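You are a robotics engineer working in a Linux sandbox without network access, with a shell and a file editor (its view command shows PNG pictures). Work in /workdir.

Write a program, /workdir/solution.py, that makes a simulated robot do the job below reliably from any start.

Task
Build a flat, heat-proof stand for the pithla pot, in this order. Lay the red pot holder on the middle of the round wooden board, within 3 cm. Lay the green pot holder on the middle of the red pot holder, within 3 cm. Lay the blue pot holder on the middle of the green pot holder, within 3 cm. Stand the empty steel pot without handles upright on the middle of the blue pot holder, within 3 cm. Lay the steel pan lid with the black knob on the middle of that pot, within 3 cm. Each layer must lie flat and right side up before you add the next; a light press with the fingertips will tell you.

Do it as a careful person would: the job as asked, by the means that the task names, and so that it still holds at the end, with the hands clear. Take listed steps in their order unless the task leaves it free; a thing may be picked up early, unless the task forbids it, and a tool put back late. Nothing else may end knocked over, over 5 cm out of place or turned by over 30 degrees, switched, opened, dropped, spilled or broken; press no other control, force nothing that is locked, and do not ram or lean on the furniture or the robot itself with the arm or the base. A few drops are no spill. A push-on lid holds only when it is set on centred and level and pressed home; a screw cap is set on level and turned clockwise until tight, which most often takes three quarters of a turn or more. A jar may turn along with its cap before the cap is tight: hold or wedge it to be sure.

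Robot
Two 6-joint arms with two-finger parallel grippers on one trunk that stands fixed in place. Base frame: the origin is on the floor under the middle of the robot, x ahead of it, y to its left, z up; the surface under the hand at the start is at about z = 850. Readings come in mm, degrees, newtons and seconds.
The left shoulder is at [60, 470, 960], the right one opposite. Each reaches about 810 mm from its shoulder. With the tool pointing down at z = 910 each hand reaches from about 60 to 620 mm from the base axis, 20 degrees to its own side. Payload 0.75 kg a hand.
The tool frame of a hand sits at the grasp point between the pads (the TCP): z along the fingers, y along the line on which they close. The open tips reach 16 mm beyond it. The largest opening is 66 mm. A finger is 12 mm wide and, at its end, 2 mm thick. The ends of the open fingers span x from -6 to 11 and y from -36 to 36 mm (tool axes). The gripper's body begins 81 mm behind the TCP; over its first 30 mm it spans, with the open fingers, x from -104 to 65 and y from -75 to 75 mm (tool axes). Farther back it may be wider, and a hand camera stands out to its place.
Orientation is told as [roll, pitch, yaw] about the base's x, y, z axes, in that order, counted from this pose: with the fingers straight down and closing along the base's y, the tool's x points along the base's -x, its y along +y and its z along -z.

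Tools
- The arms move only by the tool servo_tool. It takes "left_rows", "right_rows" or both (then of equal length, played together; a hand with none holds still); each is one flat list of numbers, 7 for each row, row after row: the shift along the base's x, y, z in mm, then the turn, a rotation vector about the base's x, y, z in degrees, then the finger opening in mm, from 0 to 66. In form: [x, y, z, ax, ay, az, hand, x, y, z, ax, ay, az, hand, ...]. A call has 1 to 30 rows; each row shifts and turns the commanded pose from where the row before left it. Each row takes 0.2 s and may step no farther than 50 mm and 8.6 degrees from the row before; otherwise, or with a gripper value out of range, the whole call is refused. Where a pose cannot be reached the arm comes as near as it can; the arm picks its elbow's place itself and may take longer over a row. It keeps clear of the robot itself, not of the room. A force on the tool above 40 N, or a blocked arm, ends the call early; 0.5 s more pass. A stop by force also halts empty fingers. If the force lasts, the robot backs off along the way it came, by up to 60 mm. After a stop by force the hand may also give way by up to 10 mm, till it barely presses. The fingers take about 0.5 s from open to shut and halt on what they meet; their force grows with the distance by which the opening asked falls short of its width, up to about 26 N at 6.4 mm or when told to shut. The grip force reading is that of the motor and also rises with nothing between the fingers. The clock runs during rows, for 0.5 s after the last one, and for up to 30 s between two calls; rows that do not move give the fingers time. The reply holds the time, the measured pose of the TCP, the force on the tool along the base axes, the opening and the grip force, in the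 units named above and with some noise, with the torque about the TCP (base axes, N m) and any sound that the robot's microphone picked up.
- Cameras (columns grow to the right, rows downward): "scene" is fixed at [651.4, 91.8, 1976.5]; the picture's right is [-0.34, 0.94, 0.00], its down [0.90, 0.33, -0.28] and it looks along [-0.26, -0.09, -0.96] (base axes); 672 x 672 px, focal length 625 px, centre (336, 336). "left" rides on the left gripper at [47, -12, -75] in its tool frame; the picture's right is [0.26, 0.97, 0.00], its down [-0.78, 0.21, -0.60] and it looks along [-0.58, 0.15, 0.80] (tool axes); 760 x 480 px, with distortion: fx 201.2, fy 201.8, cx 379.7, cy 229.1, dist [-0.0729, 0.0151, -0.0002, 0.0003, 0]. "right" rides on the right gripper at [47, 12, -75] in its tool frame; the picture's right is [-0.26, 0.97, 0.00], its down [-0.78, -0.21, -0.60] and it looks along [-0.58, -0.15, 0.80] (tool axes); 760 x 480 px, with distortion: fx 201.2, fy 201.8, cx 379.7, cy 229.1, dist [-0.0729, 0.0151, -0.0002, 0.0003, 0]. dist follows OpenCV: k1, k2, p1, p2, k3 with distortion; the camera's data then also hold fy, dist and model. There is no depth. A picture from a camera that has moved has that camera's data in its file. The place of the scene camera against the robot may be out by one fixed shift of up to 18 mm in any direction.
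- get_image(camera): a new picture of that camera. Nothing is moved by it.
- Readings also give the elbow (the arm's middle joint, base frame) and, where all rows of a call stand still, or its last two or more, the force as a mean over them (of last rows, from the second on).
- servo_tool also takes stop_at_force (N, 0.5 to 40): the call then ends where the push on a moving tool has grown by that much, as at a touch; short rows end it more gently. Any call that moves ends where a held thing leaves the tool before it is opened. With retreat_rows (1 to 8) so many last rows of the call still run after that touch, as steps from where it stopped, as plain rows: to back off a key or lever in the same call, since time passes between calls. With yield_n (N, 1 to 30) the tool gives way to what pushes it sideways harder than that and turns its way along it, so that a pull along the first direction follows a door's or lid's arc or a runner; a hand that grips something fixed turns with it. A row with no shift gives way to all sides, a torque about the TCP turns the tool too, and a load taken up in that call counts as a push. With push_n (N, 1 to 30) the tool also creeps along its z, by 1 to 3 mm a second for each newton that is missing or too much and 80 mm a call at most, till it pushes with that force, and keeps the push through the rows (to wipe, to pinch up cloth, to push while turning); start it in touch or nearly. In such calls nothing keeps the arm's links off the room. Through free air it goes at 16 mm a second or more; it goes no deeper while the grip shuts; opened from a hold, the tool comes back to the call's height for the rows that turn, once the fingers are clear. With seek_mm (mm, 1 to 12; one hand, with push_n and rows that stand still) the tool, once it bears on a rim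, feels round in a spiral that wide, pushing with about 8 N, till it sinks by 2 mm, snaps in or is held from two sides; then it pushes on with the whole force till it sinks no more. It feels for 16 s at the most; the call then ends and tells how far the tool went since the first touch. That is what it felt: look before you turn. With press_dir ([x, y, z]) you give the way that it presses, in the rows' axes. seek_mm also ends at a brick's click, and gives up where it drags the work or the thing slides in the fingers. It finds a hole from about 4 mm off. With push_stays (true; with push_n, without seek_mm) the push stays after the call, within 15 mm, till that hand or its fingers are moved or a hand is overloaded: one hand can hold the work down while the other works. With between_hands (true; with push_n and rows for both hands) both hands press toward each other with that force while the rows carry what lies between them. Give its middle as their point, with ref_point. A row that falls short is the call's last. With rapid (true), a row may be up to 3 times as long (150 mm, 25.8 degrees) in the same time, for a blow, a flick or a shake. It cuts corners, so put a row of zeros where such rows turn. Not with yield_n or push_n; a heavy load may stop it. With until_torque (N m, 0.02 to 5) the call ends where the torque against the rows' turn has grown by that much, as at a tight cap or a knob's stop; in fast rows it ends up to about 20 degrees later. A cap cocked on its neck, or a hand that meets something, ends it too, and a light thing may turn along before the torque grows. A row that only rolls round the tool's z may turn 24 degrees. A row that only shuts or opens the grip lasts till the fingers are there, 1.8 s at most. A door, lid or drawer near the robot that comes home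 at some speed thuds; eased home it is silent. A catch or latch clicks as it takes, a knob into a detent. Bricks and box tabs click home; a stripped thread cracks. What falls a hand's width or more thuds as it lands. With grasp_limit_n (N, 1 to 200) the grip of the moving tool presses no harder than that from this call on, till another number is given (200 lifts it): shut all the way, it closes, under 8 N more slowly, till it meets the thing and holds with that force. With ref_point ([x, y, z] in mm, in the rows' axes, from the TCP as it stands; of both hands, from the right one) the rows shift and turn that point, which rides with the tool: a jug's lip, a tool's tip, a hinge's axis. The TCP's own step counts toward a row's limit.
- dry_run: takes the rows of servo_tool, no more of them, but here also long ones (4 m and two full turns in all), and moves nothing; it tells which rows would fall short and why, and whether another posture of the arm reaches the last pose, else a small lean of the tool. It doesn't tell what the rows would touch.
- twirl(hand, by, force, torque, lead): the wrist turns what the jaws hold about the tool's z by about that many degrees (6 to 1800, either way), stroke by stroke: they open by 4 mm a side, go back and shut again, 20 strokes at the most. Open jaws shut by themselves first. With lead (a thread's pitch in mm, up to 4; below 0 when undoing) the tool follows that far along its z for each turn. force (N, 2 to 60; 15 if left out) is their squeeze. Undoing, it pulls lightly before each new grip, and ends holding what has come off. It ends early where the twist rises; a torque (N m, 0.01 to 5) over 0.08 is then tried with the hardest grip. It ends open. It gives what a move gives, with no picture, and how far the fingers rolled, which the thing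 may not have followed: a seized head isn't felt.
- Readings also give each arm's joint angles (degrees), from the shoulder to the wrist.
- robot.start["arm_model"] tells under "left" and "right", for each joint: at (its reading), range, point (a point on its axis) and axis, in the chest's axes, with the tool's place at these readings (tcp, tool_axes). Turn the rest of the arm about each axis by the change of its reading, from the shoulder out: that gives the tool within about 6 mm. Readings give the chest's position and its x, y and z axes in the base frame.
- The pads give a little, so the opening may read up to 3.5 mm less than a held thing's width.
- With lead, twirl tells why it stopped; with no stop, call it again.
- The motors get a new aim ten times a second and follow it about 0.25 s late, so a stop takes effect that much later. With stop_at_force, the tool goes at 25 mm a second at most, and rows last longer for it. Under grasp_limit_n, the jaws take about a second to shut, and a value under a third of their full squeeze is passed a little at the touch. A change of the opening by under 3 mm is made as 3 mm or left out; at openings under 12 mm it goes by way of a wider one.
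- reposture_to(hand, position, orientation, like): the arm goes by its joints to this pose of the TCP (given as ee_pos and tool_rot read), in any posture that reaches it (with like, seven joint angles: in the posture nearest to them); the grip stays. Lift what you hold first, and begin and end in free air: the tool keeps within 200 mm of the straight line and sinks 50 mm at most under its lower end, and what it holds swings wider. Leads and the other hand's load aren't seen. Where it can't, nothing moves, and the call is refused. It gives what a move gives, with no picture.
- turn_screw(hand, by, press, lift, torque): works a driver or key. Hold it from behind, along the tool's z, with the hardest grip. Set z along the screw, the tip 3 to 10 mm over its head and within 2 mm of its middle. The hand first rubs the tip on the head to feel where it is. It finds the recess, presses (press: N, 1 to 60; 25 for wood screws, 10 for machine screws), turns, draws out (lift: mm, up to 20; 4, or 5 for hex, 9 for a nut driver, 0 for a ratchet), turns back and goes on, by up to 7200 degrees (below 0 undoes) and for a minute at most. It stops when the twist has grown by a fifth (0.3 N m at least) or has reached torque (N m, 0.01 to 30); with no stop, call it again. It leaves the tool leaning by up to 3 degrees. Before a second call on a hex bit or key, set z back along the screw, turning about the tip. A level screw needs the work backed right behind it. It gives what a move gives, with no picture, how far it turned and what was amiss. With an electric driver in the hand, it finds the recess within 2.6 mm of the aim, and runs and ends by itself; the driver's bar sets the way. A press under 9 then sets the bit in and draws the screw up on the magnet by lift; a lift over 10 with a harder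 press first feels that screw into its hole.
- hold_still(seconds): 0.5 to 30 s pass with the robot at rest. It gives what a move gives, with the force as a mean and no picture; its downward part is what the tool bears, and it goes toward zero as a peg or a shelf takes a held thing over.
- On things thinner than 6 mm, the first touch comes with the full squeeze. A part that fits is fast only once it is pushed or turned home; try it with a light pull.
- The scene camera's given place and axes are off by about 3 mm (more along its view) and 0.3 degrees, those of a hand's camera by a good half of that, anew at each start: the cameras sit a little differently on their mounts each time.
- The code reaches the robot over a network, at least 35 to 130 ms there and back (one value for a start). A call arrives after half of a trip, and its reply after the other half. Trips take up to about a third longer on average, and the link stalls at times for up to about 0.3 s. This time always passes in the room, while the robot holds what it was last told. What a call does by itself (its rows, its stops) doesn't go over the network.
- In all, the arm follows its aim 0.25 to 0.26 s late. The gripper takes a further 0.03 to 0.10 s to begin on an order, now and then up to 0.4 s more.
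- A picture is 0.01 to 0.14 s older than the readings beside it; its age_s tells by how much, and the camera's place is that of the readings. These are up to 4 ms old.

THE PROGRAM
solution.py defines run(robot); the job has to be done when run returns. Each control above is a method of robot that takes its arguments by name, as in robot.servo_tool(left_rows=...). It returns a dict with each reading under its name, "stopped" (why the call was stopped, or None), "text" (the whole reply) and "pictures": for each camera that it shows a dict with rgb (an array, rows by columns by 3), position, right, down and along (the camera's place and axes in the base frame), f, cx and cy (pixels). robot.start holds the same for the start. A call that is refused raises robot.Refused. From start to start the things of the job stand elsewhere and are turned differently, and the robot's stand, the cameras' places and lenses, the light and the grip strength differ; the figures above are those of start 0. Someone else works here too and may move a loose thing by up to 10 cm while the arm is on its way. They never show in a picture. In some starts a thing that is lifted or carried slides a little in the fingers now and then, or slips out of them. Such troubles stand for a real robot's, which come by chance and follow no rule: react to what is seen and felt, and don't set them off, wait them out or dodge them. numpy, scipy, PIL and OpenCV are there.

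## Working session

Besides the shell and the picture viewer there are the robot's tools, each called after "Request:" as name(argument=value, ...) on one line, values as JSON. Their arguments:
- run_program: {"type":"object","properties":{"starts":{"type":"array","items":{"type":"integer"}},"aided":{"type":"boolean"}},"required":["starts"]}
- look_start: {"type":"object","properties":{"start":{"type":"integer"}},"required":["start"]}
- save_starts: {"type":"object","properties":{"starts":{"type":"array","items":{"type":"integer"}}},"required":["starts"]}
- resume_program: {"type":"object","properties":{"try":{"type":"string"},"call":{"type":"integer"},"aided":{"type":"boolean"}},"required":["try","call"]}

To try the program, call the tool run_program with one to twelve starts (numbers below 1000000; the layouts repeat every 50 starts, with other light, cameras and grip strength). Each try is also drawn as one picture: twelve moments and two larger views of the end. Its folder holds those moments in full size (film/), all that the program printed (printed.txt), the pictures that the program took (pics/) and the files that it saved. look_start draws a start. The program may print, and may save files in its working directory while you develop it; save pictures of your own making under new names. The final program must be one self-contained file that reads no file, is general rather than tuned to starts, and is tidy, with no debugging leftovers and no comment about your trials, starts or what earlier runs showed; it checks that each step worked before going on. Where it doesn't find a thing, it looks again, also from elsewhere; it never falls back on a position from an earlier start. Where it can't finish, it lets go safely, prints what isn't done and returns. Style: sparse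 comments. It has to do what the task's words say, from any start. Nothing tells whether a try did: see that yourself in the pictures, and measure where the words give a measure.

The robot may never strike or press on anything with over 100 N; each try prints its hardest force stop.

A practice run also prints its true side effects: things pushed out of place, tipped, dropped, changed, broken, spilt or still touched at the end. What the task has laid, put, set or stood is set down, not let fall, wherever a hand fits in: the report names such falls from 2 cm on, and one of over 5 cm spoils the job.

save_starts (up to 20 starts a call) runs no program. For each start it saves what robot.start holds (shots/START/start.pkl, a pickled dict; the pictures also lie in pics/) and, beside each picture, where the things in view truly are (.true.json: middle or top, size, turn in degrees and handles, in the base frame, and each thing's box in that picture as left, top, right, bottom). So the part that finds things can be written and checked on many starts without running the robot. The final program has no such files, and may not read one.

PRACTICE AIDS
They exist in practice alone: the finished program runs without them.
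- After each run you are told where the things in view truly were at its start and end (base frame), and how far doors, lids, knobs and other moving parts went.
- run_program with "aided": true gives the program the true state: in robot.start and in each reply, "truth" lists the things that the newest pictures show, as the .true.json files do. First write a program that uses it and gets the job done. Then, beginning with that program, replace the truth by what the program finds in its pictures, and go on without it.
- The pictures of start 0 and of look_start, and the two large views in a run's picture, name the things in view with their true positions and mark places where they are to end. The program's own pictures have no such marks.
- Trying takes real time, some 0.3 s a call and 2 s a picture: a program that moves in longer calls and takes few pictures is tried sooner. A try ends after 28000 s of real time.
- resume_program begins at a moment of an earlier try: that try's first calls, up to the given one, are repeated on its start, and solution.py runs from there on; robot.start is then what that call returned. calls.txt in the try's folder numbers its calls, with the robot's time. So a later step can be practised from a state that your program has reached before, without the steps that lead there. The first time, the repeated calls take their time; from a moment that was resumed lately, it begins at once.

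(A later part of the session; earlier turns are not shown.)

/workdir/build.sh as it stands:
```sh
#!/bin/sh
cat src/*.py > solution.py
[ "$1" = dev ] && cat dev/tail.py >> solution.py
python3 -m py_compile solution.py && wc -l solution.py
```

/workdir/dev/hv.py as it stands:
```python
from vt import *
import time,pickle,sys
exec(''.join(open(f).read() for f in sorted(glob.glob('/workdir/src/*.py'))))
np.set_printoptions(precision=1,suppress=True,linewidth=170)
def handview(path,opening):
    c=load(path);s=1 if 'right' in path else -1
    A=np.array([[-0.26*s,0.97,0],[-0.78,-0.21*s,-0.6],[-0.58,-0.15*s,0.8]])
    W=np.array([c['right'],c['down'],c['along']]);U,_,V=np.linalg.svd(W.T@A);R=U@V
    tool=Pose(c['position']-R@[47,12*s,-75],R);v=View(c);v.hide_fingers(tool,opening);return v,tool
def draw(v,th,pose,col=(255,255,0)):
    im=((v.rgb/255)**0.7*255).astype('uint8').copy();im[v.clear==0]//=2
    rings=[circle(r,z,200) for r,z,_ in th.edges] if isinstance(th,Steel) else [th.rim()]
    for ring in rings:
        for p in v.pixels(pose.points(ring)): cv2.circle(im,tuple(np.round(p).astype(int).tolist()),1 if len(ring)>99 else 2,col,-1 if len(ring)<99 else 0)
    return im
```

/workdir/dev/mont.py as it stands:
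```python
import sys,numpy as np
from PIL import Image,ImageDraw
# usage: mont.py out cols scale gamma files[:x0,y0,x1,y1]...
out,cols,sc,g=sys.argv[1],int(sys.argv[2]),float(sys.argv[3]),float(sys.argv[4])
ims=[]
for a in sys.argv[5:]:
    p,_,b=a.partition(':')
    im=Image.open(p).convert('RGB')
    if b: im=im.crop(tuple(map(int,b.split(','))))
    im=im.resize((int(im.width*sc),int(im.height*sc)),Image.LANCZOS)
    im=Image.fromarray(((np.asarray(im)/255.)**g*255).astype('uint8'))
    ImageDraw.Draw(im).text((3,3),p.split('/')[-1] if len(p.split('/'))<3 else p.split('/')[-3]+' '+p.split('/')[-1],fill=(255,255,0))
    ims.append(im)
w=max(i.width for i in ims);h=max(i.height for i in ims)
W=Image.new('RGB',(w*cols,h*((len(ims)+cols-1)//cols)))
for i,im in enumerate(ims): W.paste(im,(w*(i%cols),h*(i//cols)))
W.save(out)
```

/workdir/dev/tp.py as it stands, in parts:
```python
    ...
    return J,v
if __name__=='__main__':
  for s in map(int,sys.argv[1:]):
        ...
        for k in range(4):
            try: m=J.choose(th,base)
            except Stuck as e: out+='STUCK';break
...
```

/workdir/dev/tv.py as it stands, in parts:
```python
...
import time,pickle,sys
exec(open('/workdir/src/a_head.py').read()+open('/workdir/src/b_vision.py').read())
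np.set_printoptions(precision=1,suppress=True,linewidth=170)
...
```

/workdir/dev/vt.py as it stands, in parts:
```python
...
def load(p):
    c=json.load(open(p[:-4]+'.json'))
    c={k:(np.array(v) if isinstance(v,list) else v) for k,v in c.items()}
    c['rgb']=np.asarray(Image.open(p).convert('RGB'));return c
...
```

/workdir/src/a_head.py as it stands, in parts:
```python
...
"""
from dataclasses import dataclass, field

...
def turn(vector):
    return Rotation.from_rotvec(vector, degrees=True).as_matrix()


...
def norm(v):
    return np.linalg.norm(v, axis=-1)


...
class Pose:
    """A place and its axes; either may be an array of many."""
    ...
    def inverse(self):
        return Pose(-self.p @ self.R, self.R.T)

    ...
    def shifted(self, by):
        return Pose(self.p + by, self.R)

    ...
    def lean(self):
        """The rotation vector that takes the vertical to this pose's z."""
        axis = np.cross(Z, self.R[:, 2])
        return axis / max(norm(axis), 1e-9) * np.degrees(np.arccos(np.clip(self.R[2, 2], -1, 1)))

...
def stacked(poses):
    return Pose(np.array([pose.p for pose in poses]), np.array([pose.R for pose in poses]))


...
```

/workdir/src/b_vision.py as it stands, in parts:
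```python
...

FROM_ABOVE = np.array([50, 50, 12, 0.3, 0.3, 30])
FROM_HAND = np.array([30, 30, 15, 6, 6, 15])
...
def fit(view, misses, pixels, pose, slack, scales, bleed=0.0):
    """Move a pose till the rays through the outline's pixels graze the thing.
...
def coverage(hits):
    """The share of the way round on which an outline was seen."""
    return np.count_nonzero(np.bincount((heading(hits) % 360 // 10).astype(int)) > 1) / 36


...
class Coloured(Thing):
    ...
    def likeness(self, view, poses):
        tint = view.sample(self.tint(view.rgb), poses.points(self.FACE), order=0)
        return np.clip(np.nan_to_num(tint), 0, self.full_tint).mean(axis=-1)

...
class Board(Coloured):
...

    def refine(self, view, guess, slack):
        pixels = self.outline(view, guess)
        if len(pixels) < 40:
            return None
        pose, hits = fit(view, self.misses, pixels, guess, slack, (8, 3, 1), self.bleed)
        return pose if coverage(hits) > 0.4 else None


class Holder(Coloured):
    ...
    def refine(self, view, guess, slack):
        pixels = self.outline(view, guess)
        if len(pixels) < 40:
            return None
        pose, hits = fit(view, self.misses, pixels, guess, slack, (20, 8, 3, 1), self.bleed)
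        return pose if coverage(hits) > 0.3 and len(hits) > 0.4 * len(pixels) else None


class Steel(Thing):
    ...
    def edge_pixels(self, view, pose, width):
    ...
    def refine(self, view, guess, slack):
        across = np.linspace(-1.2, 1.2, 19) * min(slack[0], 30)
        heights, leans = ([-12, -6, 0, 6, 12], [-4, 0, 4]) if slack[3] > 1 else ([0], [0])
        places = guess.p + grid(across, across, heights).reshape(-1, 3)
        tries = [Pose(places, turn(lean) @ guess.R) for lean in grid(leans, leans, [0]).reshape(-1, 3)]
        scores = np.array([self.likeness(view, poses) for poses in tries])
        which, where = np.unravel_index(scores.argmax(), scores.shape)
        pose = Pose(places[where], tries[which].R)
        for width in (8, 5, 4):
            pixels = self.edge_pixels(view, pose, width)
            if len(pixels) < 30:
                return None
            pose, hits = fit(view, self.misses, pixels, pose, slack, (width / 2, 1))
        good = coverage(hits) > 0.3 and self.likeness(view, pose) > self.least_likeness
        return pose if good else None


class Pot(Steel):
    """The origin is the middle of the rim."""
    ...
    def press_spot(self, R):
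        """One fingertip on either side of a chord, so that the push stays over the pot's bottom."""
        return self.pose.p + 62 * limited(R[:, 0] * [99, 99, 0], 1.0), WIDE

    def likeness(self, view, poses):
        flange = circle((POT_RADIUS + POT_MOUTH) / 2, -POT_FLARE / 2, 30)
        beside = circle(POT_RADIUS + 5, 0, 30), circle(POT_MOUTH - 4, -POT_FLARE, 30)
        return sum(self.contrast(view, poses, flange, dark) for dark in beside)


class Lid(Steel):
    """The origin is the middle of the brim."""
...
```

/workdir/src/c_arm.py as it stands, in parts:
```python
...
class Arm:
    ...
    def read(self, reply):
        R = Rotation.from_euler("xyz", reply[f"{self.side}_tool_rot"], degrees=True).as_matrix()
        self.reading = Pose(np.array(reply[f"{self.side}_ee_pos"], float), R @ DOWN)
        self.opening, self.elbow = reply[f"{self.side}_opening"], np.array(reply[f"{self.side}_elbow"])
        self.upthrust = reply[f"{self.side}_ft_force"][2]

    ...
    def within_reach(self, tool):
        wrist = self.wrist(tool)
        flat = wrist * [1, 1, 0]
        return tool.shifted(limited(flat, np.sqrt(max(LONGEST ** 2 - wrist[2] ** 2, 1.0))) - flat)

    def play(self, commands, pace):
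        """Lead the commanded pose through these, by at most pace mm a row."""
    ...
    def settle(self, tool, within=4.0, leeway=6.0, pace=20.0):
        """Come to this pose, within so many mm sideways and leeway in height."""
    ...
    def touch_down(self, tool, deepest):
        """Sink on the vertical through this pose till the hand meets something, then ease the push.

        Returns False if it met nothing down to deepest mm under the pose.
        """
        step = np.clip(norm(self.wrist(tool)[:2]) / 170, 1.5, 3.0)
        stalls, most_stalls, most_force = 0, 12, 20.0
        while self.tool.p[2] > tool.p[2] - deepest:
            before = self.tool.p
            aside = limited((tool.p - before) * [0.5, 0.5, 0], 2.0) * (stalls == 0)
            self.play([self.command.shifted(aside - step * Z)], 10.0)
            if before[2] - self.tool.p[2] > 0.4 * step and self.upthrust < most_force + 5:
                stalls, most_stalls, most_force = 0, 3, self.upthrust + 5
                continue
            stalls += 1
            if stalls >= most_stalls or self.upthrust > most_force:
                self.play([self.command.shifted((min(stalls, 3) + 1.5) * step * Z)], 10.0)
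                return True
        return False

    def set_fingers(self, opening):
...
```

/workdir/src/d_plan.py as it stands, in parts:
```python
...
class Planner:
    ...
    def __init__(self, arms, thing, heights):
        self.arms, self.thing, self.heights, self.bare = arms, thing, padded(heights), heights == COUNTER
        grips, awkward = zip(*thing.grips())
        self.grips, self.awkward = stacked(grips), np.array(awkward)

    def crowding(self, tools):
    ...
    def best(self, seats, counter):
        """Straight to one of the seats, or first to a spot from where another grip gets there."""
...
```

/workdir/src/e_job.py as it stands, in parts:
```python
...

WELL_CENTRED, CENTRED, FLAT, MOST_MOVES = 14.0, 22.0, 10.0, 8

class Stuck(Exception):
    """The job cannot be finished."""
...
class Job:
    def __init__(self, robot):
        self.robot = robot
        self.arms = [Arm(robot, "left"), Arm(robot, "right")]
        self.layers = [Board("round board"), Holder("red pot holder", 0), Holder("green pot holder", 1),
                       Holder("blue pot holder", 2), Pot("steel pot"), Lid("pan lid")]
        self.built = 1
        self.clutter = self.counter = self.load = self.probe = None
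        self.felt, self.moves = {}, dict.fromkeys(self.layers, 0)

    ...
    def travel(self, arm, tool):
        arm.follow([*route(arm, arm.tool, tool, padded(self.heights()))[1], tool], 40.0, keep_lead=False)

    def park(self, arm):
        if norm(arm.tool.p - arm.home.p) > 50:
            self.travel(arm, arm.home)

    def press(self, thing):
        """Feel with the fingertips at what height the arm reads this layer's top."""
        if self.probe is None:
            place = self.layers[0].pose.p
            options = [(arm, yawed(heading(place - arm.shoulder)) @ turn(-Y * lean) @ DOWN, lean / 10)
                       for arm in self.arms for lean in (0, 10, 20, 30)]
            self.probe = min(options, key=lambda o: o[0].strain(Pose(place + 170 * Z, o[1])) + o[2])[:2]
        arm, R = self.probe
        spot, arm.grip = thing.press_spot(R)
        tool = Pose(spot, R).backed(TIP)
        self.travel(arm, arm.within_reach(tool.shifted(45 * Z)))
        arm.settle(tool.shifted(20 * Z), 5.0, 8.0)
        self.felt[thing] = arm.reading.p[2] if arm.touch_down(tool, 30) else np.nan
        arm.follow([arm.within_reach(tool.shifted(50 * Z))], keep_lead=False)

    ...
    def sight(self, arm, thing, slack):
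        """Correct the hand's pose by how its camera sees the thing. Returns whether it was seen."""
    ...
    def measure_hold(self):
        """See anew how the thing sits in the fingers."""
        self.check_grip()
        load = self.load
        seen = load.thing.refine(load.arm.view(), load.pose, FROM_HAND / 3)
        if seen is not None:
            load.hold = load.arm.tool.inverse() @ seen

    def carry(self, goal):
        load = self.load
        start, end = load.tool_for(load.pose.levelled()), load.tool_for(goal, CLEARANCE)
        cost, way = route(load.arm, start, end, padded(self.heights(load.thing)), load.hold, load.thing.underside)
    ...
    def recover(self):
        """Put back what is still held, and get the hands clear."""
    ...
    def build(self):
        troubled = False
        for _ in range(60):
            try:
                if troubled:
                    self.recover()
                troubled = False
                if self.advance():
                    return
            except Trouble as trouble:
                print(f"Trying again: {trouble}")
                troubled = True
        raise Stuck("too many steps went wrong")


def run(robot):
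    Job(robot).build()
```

View /tmp/m.png

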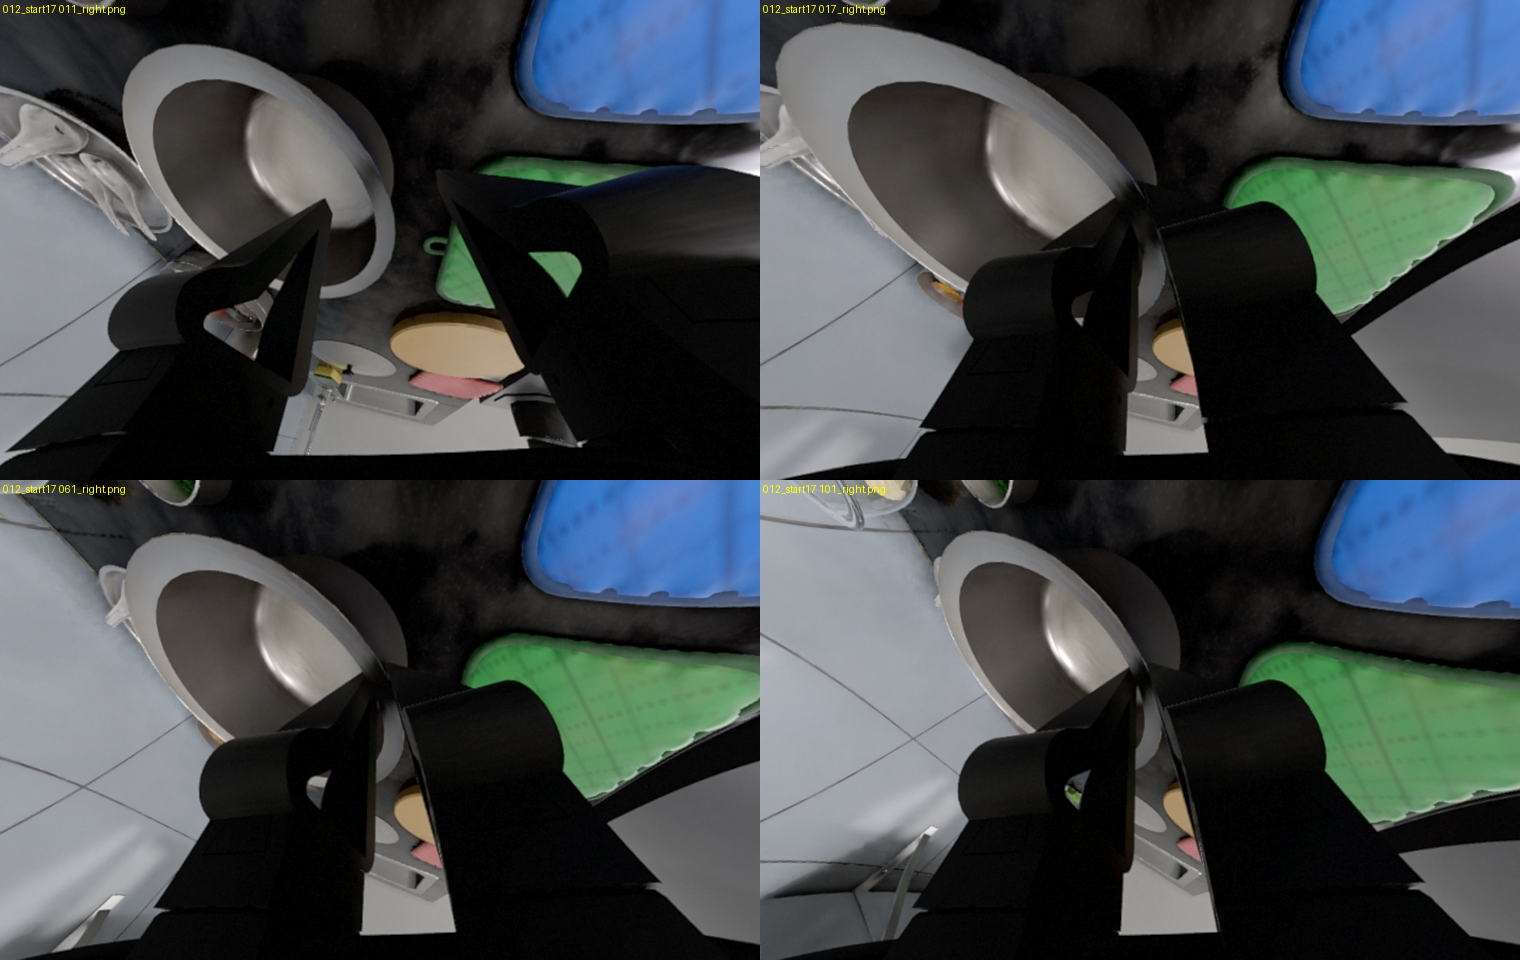

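```bash
cd /workdir && cat dev/vt.py && cat > dev/ts.py <<'E'
from hv import *
import re
def cases(run,name):
    lines=open(f'/workdir/runs/{run}/log.txt').read().split('\n')
    pics=sorted(glob.glob(f'/workdir/runs/{run}/pics/*.png'))[3:]
    cur=None;op={'l':66,'r':66};k=0;out=[]
    for l in lines:
        m=re.match(r'(LAY|TAKE|PRESS) (.*)',l)
        if m: cur=m.group(2)
        m=re.match(r'  \[\d+\] (.) p .* op ([\d.]+)',l)
        if m: op[m.group(1)]=float(m.group(2))
        m=re.match(r'  \[\d+\] PIC (\d+) (\w+) (truth \[(.*?)\].* z \[(.*?)\])?',l)
        if m:
            p=pics[int(m.group(1))-1];assert m.group(2) in p
            if cur==name and m.group(2)!='scene' and m.group(3):
                out.append((p,op[m.group(2)[0]],np.array(eval(m.group(4))),eval(m.group(5))))
    return out
def cem(self,view,guess,slack,n=6000,seed=0):
    rng=np.random.default_rng(seed);best=np.zeros((1,6))
    for spread in (0.6,0.2,0.07):
        x=best[rng.integers(len(best),size=n)]+rng.normal(size=(n,6))*slack*spread
        poses=Pose(guess.p+x[:,:3],turn(x[:,3:]*[1,1,0])@guess.R)
        order=np.argsort(-self.likeness(view,poses));best=x[order[:30]]
    return poses[order[0]]
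def finish(self,view,pose,slack):
    for width in (8,5,4):
        pixels=self.edge_pixels(view,pose,width)
        if len(pixels)<30: return None,0
        pose,hits=fit(view,self.misses,pixels,pose,slack,(width/2,1))
    return pose,coverage(hits)
if __name__=='__main__':
  th=Pot('steel pot') if sys.argv[1]=='pot' else Lid('pan lid')
  for run in sys.argv[2:]:
    for p,op,c,z in cases(run,th.name):
        v,tool=handview(p[:-4],op)
        g=Pose(np.r_[c[:2],c[2]+(44 if sys.argv[1]=='pot' else -19)])
        t0=time.time();res=[]
        for seed in range(3):
            a=cem(th,v,g,FROM_HAND,seed=seed);b,cov=finish(th,v,a,FROM_HAND);res.append(b)
        old=th.refine(v,g,FROM_HAND)
        print(p[14:],op,'L %.2f -> %.2f cov %.2f'%(th.likeness(v,a),th.likeness(v,b) if b else 0,cov),*[r.p-g.p if r else None for r in res],b.lean[:2] if b else '','old',old.p-g.p if old else None,'%.1fs'%((time.time()-t0)/4),flush=True)
E
cd dev && python3 ts.py pot 012_start17 010_start0 010_start1
```

```text
import json,glob,numpy as np,cv2
from PIL import Image
def load(p):
    c=json.load(open(p[:-4]+'.json'))
    c={k:(np.array(v) if isinstance(v,list) else v) for k,v in c.items()}
    c['rgb']=np.asarray(Image.open(p).convert('RGB'));return c
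def truth(s): return json.load(open(f'/workdir/shots/{s}/pics/000_scene.true.json'))['things']Traceback (most recent call last):
  File "/workdir/dev/ts.py", line 35, in <module>
    v,tool=handview(p[:-4],op)
           ~~~~~~~~^^^^^^^^^^^
  File "/workdir/dev/hv.py", line 6, in handview
    c=load(path);s=1 if 'right' in path else -1
  File "/workdir/dev/vt.py", line 4, in load
    c=json.load(open(p[:-4]+'.json'))
                ~~~~^^^^^^^^^^^^^^^^
FileNotFoundError: [Errno 2] No such file or directory: '/workdir/runs/012_start17/pics/007_r.json'
```

```bash
cd /workdir/dev && sed -i 's/handview(p\[:-4\],op)/handview(p,op)/' ts.py && python3 ts.py pot 012_start17 010_start0 010_start1
```

```text
012_start17/pics/007_right.png 56.1 L 0.29 -> 0.28 cov 0.81 [ -4.  -11.3 -11.3] [ -4.  -11.2 -11.3] [ -4.1 -11.2 -11.3] [2.8 3.9] old [ -4.1 -11.2 -11.3] 0.2s
012_start17/pics/009_right.png 56.1 L 0.26 -> 0.24 cov 0.75 [ -0.4 -13.2  -9.6] [ -0.4 -13.2  -9.6] [ -0.4 -13.2  -9.6] [2.8 4.1] old [ -0.4 -13.3  -9.5] 0.2s
012_start17/pics/011_right.png 56.1 L 0.24 -> 0.23 cov 0.75 [  1.1 -13.6  -9.4] [  1.1 -13.7  -9.5] [  1.1 -13.6  -9.4] [2.8 4. ] old [  1.1 -13.6  -9.4] 0.1s
012_start17/pics/017_right.png 4.3 L 0.17 -> 0.11 cov 0.50 [  2.9 -13.6  -9.1] [  3.  -13.6  -9.1] [  2.7 -13.6  -9. ] [1.  2.8] old [  3.  -13.7  -9.2] 0.2s
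012_start17/pics/050_right.png 56.1 L 0.27 -> 0.26 cov 0.83 [ -3.6 -12.5 -12.9] [ -3.6 -12.5 -12.9] [ -3.6 -12.5 -12.9] [3. 4.] old [ -3.6 -12.5 -12.9] 0.2s
012_start17/pics/053_right.png 56.1 L 0.28 -> 0.27 cov 0.81 [ -0.6 -14.4 -12.2] [ -0.6 -14.4 -12.2] [ -0.6 -14.4 -12.2] [3.2 4. ] old [ -0.6 -14.4 -12.1] 0.1s
012_start17/pics/055_right.png 56.1 L 0.26 -> 0.23 cov 0.78 [  1.3 -15.8 -11.6] [  1.3 -15.8 -11.6] [  1.2 -15.8 -11.6] [3.1 4. ] old [  1.3 -15.8 -11.6] 0.2s
012_start17/pics/061_right.png 6.3 L 0.16 -> 0.12 cov 0.47 [  0.4 -14.4 -10.8] [  0.2 -14.4 -10.7] [  0.5 -14.4 -10.8] [1.3 0.9] old [  0.5 -14.4 -10.7] 0.2s
012_start17/pics/088_right.png 55.8 L 0.29 -> 0.27 cov 0.86 [ -2.7 -17.9 -16.4] [ -2.8 -17.9 -16.4] [ -2.7 -17.9 -16.5] [3.3 4. ] old [ -2.8 -17.9 -16.4] 0.2s
012_start17/pics/092_right.png 55.8 L 0.27 -> 0.26 cov 0.83 [  0.8 -19.9 -15.4] [  0.9 -19.9 -15.5] [  0.8 -19.9 -15.4] [3.4 4. ] old [  0.8 -19.9 -15.4] 0.2s
012_start17/pics/094_right.png 55.8 L 0.28 -> 0.25 cov 0.81 [  2.7 -20.3 -14.4] [  2.7 -20.3 -14.4] [  2.8 -20.3 -14.4] [3.3 3.8] old [  2.8 -20.3 -14.4] 0.2s
012_start17/pics/101_right.png 6.9 L 0.15 -> 0.12 cov 0.47 [  0.1 -18.8 -12.8] [ -0.4 -18.8 -12.7] [ -0.3 -18.8 -12.7] [ 2.9 -0.4] old [  0.2 -18.8 -12.9] 0.1s
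012_start17/pics/124_right.png 56.4 L 0.27 -> 0.25 cov 0.78 [-3.  -9.4 -8.7] [-3.  -9.4 -8.7] [-3.  -9.4 -8.7] [2.8 4. ] old [-3.  -9.4 -8.7] 0.2s
012_start17/pics/126_right.png 56.4 L 0.27 -> 0.25 cov 0.78 [ -1.4 -12.   -9.9] [ -1.4 -12.   -9.9] [ -1.4 -12.   -9.9] [2.8 3.9] old [ -1.4 -12.   -9.9] 0.1s
012_start17/pics/129_right.png 56.4 L 0.25 -> 0.24 cov 0.75 [  0.1 -13.8 -10. ] [  0.1 -13.8 -10. ] [  0.1 -13.8 -10. ] [2.8 4. ] old [  0.1 -13.8 -10. ] 0.1s
012_start17/pics/134_right.png 5.9 L 0.17 -> 0.12 cov 0.53 [  3.8 -14.   -9.7] [  3.7 -14.   -9.7] [  4.  -14.1 -10. ] [2.9 5.5] old [  2.9 -13.7  -9.3] 0.2s
012_start17/pics/158_right.png 55.4 L 0.27 -> 0.26 cov 0.81 [ -4.3 -13.1 -13. ] [ -4.2 -13.1 -13. ] [ -4.3 -13.1 -12.9] [3.  4.1] old [ -4.2 -13.1 -13. ] 0.2s
012_start17/pics/160_right.png 55.4 L 0.28 -> 0.27 cov 0.81 [ -1.4 -14.5 -12.8] [ -1.4 -14.5 -12.8] [ -1.4 -14.5 -12.8] [3.1 4. ] old [ -1.4 -14.5 -12.8] 0.1s
012_start17/pics/162_right.png 55.4 L 0.26 -> 0.24 cov 0.78 [  0.1 -16.  -12. ] [  0.1 -16.  -12. ] [  0.1 -16.  -12. ] [3.1 4. ] old [  0.1 -16.  -12. ] 0.2s
012_start17/pics/168_right.png 6.3 L 0.17 -> 0.14 cov 0.50 [  2.9 -15.2 -11.8] [  2.6 -15.2 -11.4] [  2.5 -15.1 -11.4] [2.6 4.6] old [  2.5 -15.1 -11.7] 0.2s
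012_start17/pics/200_right.png 56.1 L 0.29 -> 0.27 cov 0.86 [ -1.9 -17.2 -16.7] [ -1.9 -17.1 -16.7] [ -1.9 -17.2 -16.6] [3.2 4.1] old [ -1.9 -17.1 -16.7] 0.1s
012_start17/pics/203_right.png 56.1 L 0.29 -> 0.26 cov 0.86 [  0.8 -18.3 -15.4] [  0.8 -18.3 -15.4] [  0.7 -18.3 -15.4] [3.4 3.9] old [  0.8 -18.3 -15.4] 0.2s
012_start17/pics/205_right.png 56.1 L 0.28 -> 0.26 cov 0.81 [  2.9 -19.3 -14.3] [  2.9 -19.3 -14.3] [  2.9 -19.3 -14.3] [3.4 3.9] old [  2.9 -19.3 -14.3] 0.2s
012_start17/pics/212_right.png 6.6 L 0.17 -> 0.16 cov 0.53 [  3.4 -18.  -13.4] [  3.9 -18.1 -13.9] [  3.1 -18.  -13.1] [2.8 5.2] old [  3.4 -18.  -13.4] 0.2s
010_start0/pics/218_right.png 56.2 L 0.25 -> 0.21 cov 0.81 [6.  0.6 1.7] [6.  0.7 1.7] [6.  0.6 1.7] [ 2.6 -0.1] old [6.  0.7 1.7] 0.2s
010_start0/pics/220_right.png 56.2 L 0.20 -> 0.17 cov 0.61 [ 6.4 -1.1  1.3] [ 6.4 -1.1  1.3] [ 6.4 -1.2  1.3] [ 2.5 -0. ] old [ 6.4 -1.1  1.2] 0.2s
010_start0/pics/222_right.png 56.2 L 0.16 -> 0.12 cov 0.36 [ 6.5 -2.5  1.1] [ 6.5 -2.5  1.1] [21.7 -5.3 -2.8] [6.  5.3] old [ 6.5 -2.6  1. ] 0.2s
010_start0/pics/228_right.png 4.6 L 0.07 -> 0.04 cov 0.31 [37.7 48.7 -2. ] [ 8.3 45.9  5. ] [ 2.  -9.1  1.1] [10.4 -4.8] old None 0.2s
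010_start0/pics/232_right.png 4.6 L 0.07 -> 0.05 cov 0.31 [39.4 42.8 -5.2] [-3.9 49.4  3.9] [ 5.9 48.2  2.3] [-3.  -3.2] old None 0.2s
010_start0/pics/260_left.png 56.0 L 0.31 -> 0.30 cov 0.83 [-1.  -4.7 -2.5] [-1.  -4.7 -2.5] [-1.  -4.7 -2.5] [-0.4 -0.2] old [-1.  -4.7 -2.5] 0.2s
010_start0/pics/262_left.png 56.0 L 0.28 -> 0.26 cov 0.72 [-1.7 -4.8 -2.7] [-1.7 -4.8 -2.7] [-1.7 -4.8 -2.7] [-0.4 -0.1] old [-1.8 -4.8 -2.7] 0.2s
010_start0/pics/264_left.png 56.0 L 0.27 -> 0.24 cov 0.75 [-2.1 -4.8 -2.5] [-2.1 -4.8 -2.5] [-2.1 -4.8 -2.5] [-0.4 -0.2] old [-2.2 -4.8 -2.5] 0.2s
010_start0/pics/269_left.png 6.1 L 0.13 -> 0.11 cov 0.44 [-0.7 -3.5 -5.2] [-1.2 -3.6 -4.6] [-6.2 -3.7 -3.9] [ -2.7 -10.6] old [-0.8 -3.4 -5.1] 0.2s
010_start0/pics/272_left.png 6.1 L 0.14 -> 0.11 cov 0.44 [ 3.4 -4.4 -6.4] [ 1.2 -4.5 -5.8] [ 2.  -4.4 -5.9] [-1.2 -4.6] old None 0.2s
010_start1/pics/313_right.png 56.2 L 0.28 -> 0.26 cov 0.83 [-2.6 -0.  -9.9] [-2.6 -0.  -9.9] [-2.6 -0.  -9.9] [-0.2  2.5] old [-2.7  0.  -9.9] 0.2s
010_start1/pics/315_right.png 56.2 L 0.25 -> 0.23 cov 0.78 [ 0.1 -0.5 -9.7] [ 0.1 -0.4 -9.7] [ 0.1 -0.5 -9.6] [-0.4  2.6] old [ 0.1 -0.4 -9.7] 0.2s
010_start1/pics/317_right.png 56.2 L 0.25 -> 0.23 cov 0.75 [ 1.4 -0.3 -9.7] [ 1.4 -0.3 -9.7] [ 1.4 -0.3 -9.7] [-0.3  2.6] old [ 1.4 -0.3 -9.7] 0.2s
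010_start1/pics/325_right.png 4.3 L 0.15 -> 0.12 cov 0.50 [-2.5 -6.2 -9. ] [  4.6  -1.6 -12.5] [-2.4 -5.9 -9.5] [ 6.7 -4. ] old [-2.  -5.7 -9.5] 0.2s
010_start1/pics/329_right.png 4.3 L 0.18 -> 0.13 cov 0.50 [  1.5  -9.2 -10.1] [ 1.6 -9.2 -9.9] [  1.6  -9.1 -10.1] [ 6.  -6.5] old [  0.9  -9.2 -10.1] 0.2s
010_start1/pics/364_left.png 56.2 L 0.23 -> 0.20 cov 0.72 [-1.9  0.1 -1.7] [-1.9  0.1 -1.6] [-1.9  0.1 -1.7] [-0.5  0.8] old [-1.9  0.1 -1.7] 0.2s
010_start1/pics/366_left.png 56.2 L 0.17 -> 0.15 cov 0.42 [16.3 -1.4 -7.3] [-1.1  0.2 -1. ] [ 5.8 -0.8 -3.1] [-1.8  4.2] old [-1.   0.2 -1. ] 0.2s
010_start1/pics/368_left.png 56.2 L 0.16 -> 0.13 cov 0.31 [16.  -1.6 -5.8] [ 8.8 -1.  -3.7] [ 9.8 -0.9 -4.2] [-2.2  5.3] old [10.1 -1.6 -4. ] 0.2s
010_start1/pics/373_left.png 6.2 L 0.07 -> 0.06 cov 0.22 [-19.  -46.9  -0.2] [-7.4 -9.3 -4.6] [ -9.3 -10.   -4.6] [-6.6 -6.2] old None 0.2s
010_start1/pics/377_left.png 6.2 L 0.06 -> 0.04 cov 0.22 [-20.1 -47.5   0.9] [-25.7  29.3  11. ] [-2.9  6.7 -3. ] [-10.6  -1.2] old None 0.2s
```

```bash
cd /workdir && P=runs/010_start0/pics; Q=runs/010_start1/pics; python3 dev/mont.py /tmp/m.png 2 1 0.8 $P/218_right.png $P/222_right.png $P/228_right.png $Q/368_left.png $P/264_left.png $P/269_left.png
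```

```text
(no output)
```

View /tmp/m.png

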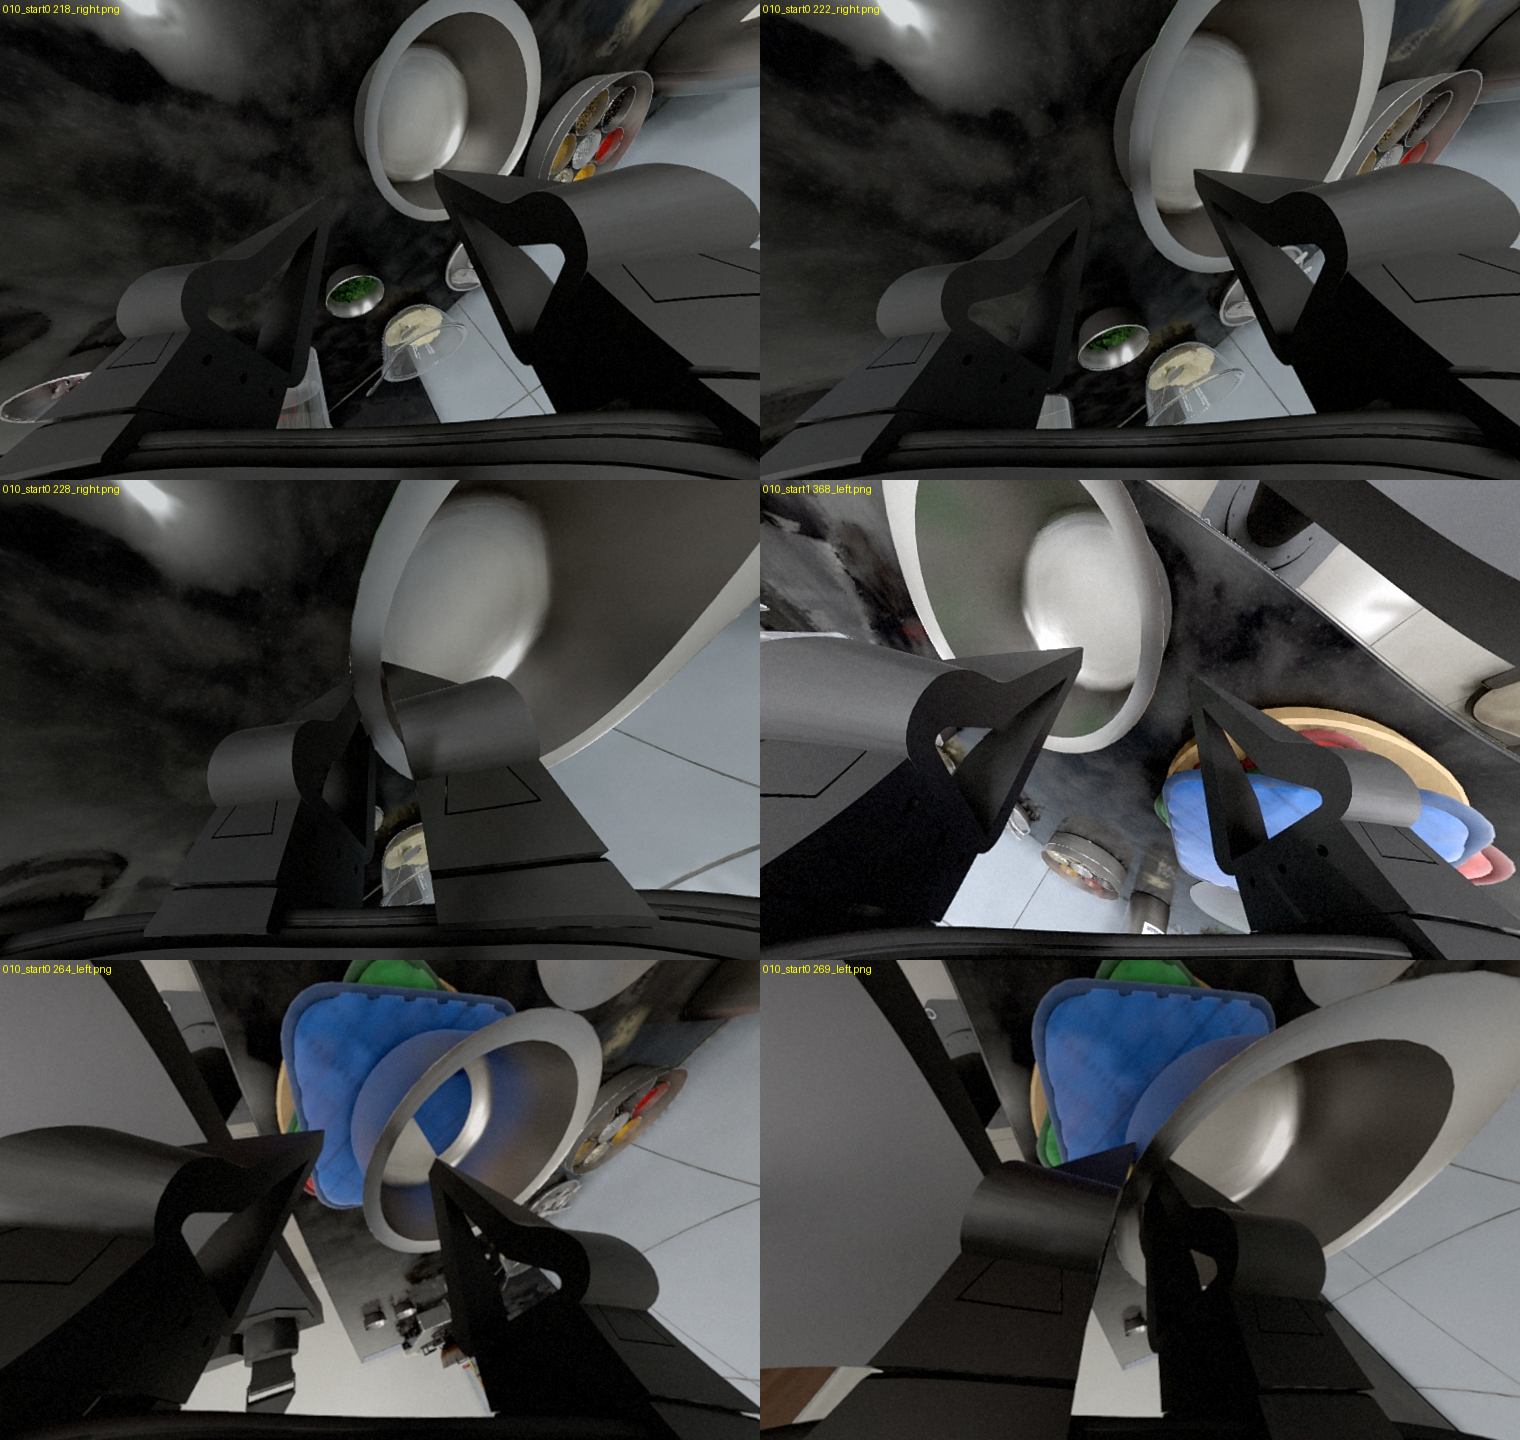

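```bash
cd /workdir && python3 - <<'E'
def sub(p,a,b):
    s=open(p).read();assert s.count(a)==1,(p,a,s.count(a));open(p,'w').write(s.replace(a,b))
p='src/b_vision.py'
s=open(p).read()
i=s.index("    def refine(self, view, guess, slack):\n        across");j=s.index("        for width in (8, 5, 4):")
s=s[:i]+'''    def likeliest(self, view, guess, slack):
        """Scatter poses round the guess, then ever closer round the best of them."""
        random, best = np.random.default_rng(0), np.zeros((1, 6))
        for spread in (0.6, 0.2, 0.07):
            x = random.choice(best, 8000) + spread * slack * random.normal(size=(8000, 6))
            poses = Pose(guess.p + x[:, :3], turn(x[:, 3:] * [1, 1, 0]) @ guess.R)
            order = np.argsort(-self.likeness(view, poses))
            best = x[order[:30]]
        return poses[order[0]]

    def refine(self, view, guess, slack):
        pose = self.likeliest(view, guess, slack)
'''+s[j:]
open(p,'w').write(s)
sub(p,"FROM_ABOVE = np.array([50, 50, 12, 0.3, 0.3, 30])","FROM_ABOVE = np.array([35, 35, 12, 0.3, 0.3, 30])")
sub(p,"return self.pose.p + 62 * limited","return self.pose.p + 63 * limited")
p='src/d_plan.py'
sub(p,"""        self.grips, self.awkward = stacked(grips), np.array(awkward)
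""","""        self.grips = stacked(grips)
        aside = np.array([grip.inverse().p[1] for grip in grips])
        out_of_view = np.array([aside * arm.sign < -30 for arm in arms])
        self.awkward = (awkward + 4 * out_of_view)[:, None]
""")
p='src/c_arm.py'
sub(p,"Returns False if it met nothing down to deepest mm under the pose.","Returns the height that the arm read at the touch; None if it met nothing down to deepest mm under the pose.")
sub(p,"""                self.play([self.command.shifted((min(stalls, 3) + 1.5) * step * Z)], 10.0)
                return True
        return False
""","""                height = self.reading.p[2]
                self.play([self.command.shifted((min(stalls, 3) + 1.5) * step * Z)], 10.0)
                return height
        return None
""")
p='src/e_job.py'
sub(p,"""        self.travel(arm, arm.within_reach(tool.shifted(45 * Z)))
        arm.settle(tool.shifted(20 * Z), 5.0, 8.0)
        self.felt[thing] = arm.reading.p[2] if arm.touch_down(tool, 30) else np.nan
""","""        self.travel(arm, arm.within_reach(tool.shifted(55 * Z)))
        if isinstance(thing, Steel):
            self.sight(arm, thing, FROM_HAND)
        arm.settle(tool.shifted(20 * Z), 4.0, 8.0)
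        self.felt[thing] = arm.touch_down(tool, 30) or np.nan
""")
sub(p,"""        if seen is not None:
            load.hold = load.arm.tool.inverse() @ seen
""","""        if seen is not None:
            hold = load.arm.tool.inverse() @ seen
            slide = hold.R @ (hold.inverse().p - load.hold.inverse().p)
            if abs(slide[1]) < 7 and norm(slide) < 25:
                load.hold = hold
""")
sub(p,"14.0, 22.0, 10.0, 8","14.0, 22.0, 11.0, 8")
sub(p,"""        raise Stuck("too many steps went wrong")


def run(robot):
    Job(robot).build()
""","""        raise Stuck("too many steps went wrong")

    def withdraw(self):
        for _ in range(3):
            with suppress(Trouble, self.robot.Refused):
                self.recover()
                for arm in self.arms:
                    self.park(arm)
                return


def run(robot):
    job = Job(robot)
    try:
        job.build()
        print("Done: each layer lies flat on the middle of the one below.")
    except (Stuck, robot.Refused) as reason:
        job.withdraw()
        print(f"Stopped: {reason}. Not in place: {', '.join(thing.name for thing in job.layers[job.built:])}.")
""")
sub('src/a_head.py',"from dataclasses import","from contextlib import suppress\nfrom dataclasses import")
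E
sed -i 's/m=J.choose(th,base)/J.built=J.layers.index(th);m=J.choose(th)/' dev/tp.py
./build.sh dev; cd dev; nproc; for k in "0 1 2 3 4" "5 6 7 8 9" "10 11 12 13 14" "15 16 17 18 19"; do python3 tp.py $k > /tmp/tp_${k%% *}.txt 2>&1 & done; wait; cat /tmp/tp_0.txt /tmp/tp_5.txt /tmp/tp_10.txt /tmp/tp_15.txt
```

```text
1119 solution.py
2
0: | red l1 L0 h64 | gre r5 L0 h74 | blu r3 L0 h87 | ste r3 L12 h103 | pan l3 L20 h213  1s
1: | red l1 L0 h64 | gre r9 L0 h35 >[340. -80.] l2 L0 h80 | blu r8 L0 h35 >[340. -80.] l2 L0 h92 | ste r8 L12 h35 >[360. -80.] l2 L12 h106 | pan l2 L20 h213  4s
2: | red l1 L0 h63 | gre r3 L0 h74 | blu r4 L0 h88 | ste r3 L20 h105 | pan l3 L20 h213  1s
3: | red l1 L0 h64 | gre l1 L0 h80 | blu r7 L0 h35 >[320. -20.] l1 L0 h96 | ste l5 L20 h105 | pan l2 L20 h213  3s
4: | red l1 L0 h64 | gre r11 L15 h74 | blu r7 L15 h86 | ste r9 L20 h101 | pan l2 L20 h213  4s
5: | red l0 L0 h64 | gre r11 L15 h74 | blu r12 L0 h35 >[ 340. -120.] l4 L0 h94 | ste r8 L20 h100 | pan l2 L20 h213  4s
6: | red l1 L0 h65 | gre r12 L0 h46 >[ 320. -120.] l3 L0 h80 | blu r8 L15 h88 | ste r10 L30 h106 | pan l2 L20 h213  3s
7: | red l1 L0 h65 | gre r11 L15 h74 | blu r9 L15 h88 | ste r9 L20 h101 | pan l2 L20 h213  4s
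8: | red l1 L0 h64 | gre r11 L0 h35 >[ 360. -120.] l5 L0 h80 | blu r9 L15 h85 | ste r11 L30 h102 | pan l3 L20 h213  3s
9: | red l1 L0 h65 | gre r11 L0 h46 >[ 340. -100.] l3 L0 h83 | blu r10 L0 h35 >[ 340. -100.] l4 L0 h98 | ste r12 L30 h103 | pan l3 L20 h213  2s
10: | red l1 L0 h62 | gre r3 L0 h77 | blu r6 L0 h88 | ste r2 L12 h106 | pan l5 L20 h213  2s
11: | red l1 L0 h65 | gre r13 L0 h46 >[320. -60.] l1 L0 h80 | blu r7 L0 h35 >[320. -60.] l2 L0 h94 | ste r6 L12 h35 >[320. -80.] l1 L12 h106 | pan l2 L20 h213  4s
12: | red l1 L0 h64 | gre r13 L0 h35 >[ 340. -120.] l4 L0 h80 | blu r11 L15 h131 | ste r9 L20 h101 | pan l2 L20 h213  4s
13: | red l1 L0 h64 | gre l5 L0 h80 | blu r8 L15 h85 | ste r10 L30 h105 | pan l2 L20 h213  4s
14: | red l1 L0 h64 | gre r9 L15 h78 | blu r18 L0 h41 >[ 420. -320.] r8 L15 h86 | ste r11 L30 h101 | pan l3 L20 h213  3s
15: | red l4 L0 h80 | gre l8 L15 h78 | blu r8 L15 h85 | ste r9 L30 h103 | pan l2 L20 h213  4s
16: | red l1 L0 h63 | gre r17 L0 h46 >[ 520. -100.] r7 L15 h77 | blu r9 L15 h88 | ste r12 L30 h100 | pan l2 L20 h210  5s
17: | red l1 L0 h65 | gre r12 L0 h46 >[ 320. -120.] l3 L0 h80 | blu r12 L0 h35 >[ 320. -120.] l3 L0 h94 | ste r8 L20 h101 | pan l2 L20 h213  4s
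18: | red l1 L0 h65 | gre r13 L0 h46 >[320. -60.] l1 L0 h80 | blu r7 L0 h35 >[340. -80.] l2 L0 h94 | ste r7 L12 h35 >[360. -40.] l1 L12 h108 | pan l2 L20 h210  3s
19: | red l1 L0 h63 | gre r5 L0 h74 | blu r3 L0 h85 | ste r3 L20 h105 | pan l3 L20 h213  1s
```

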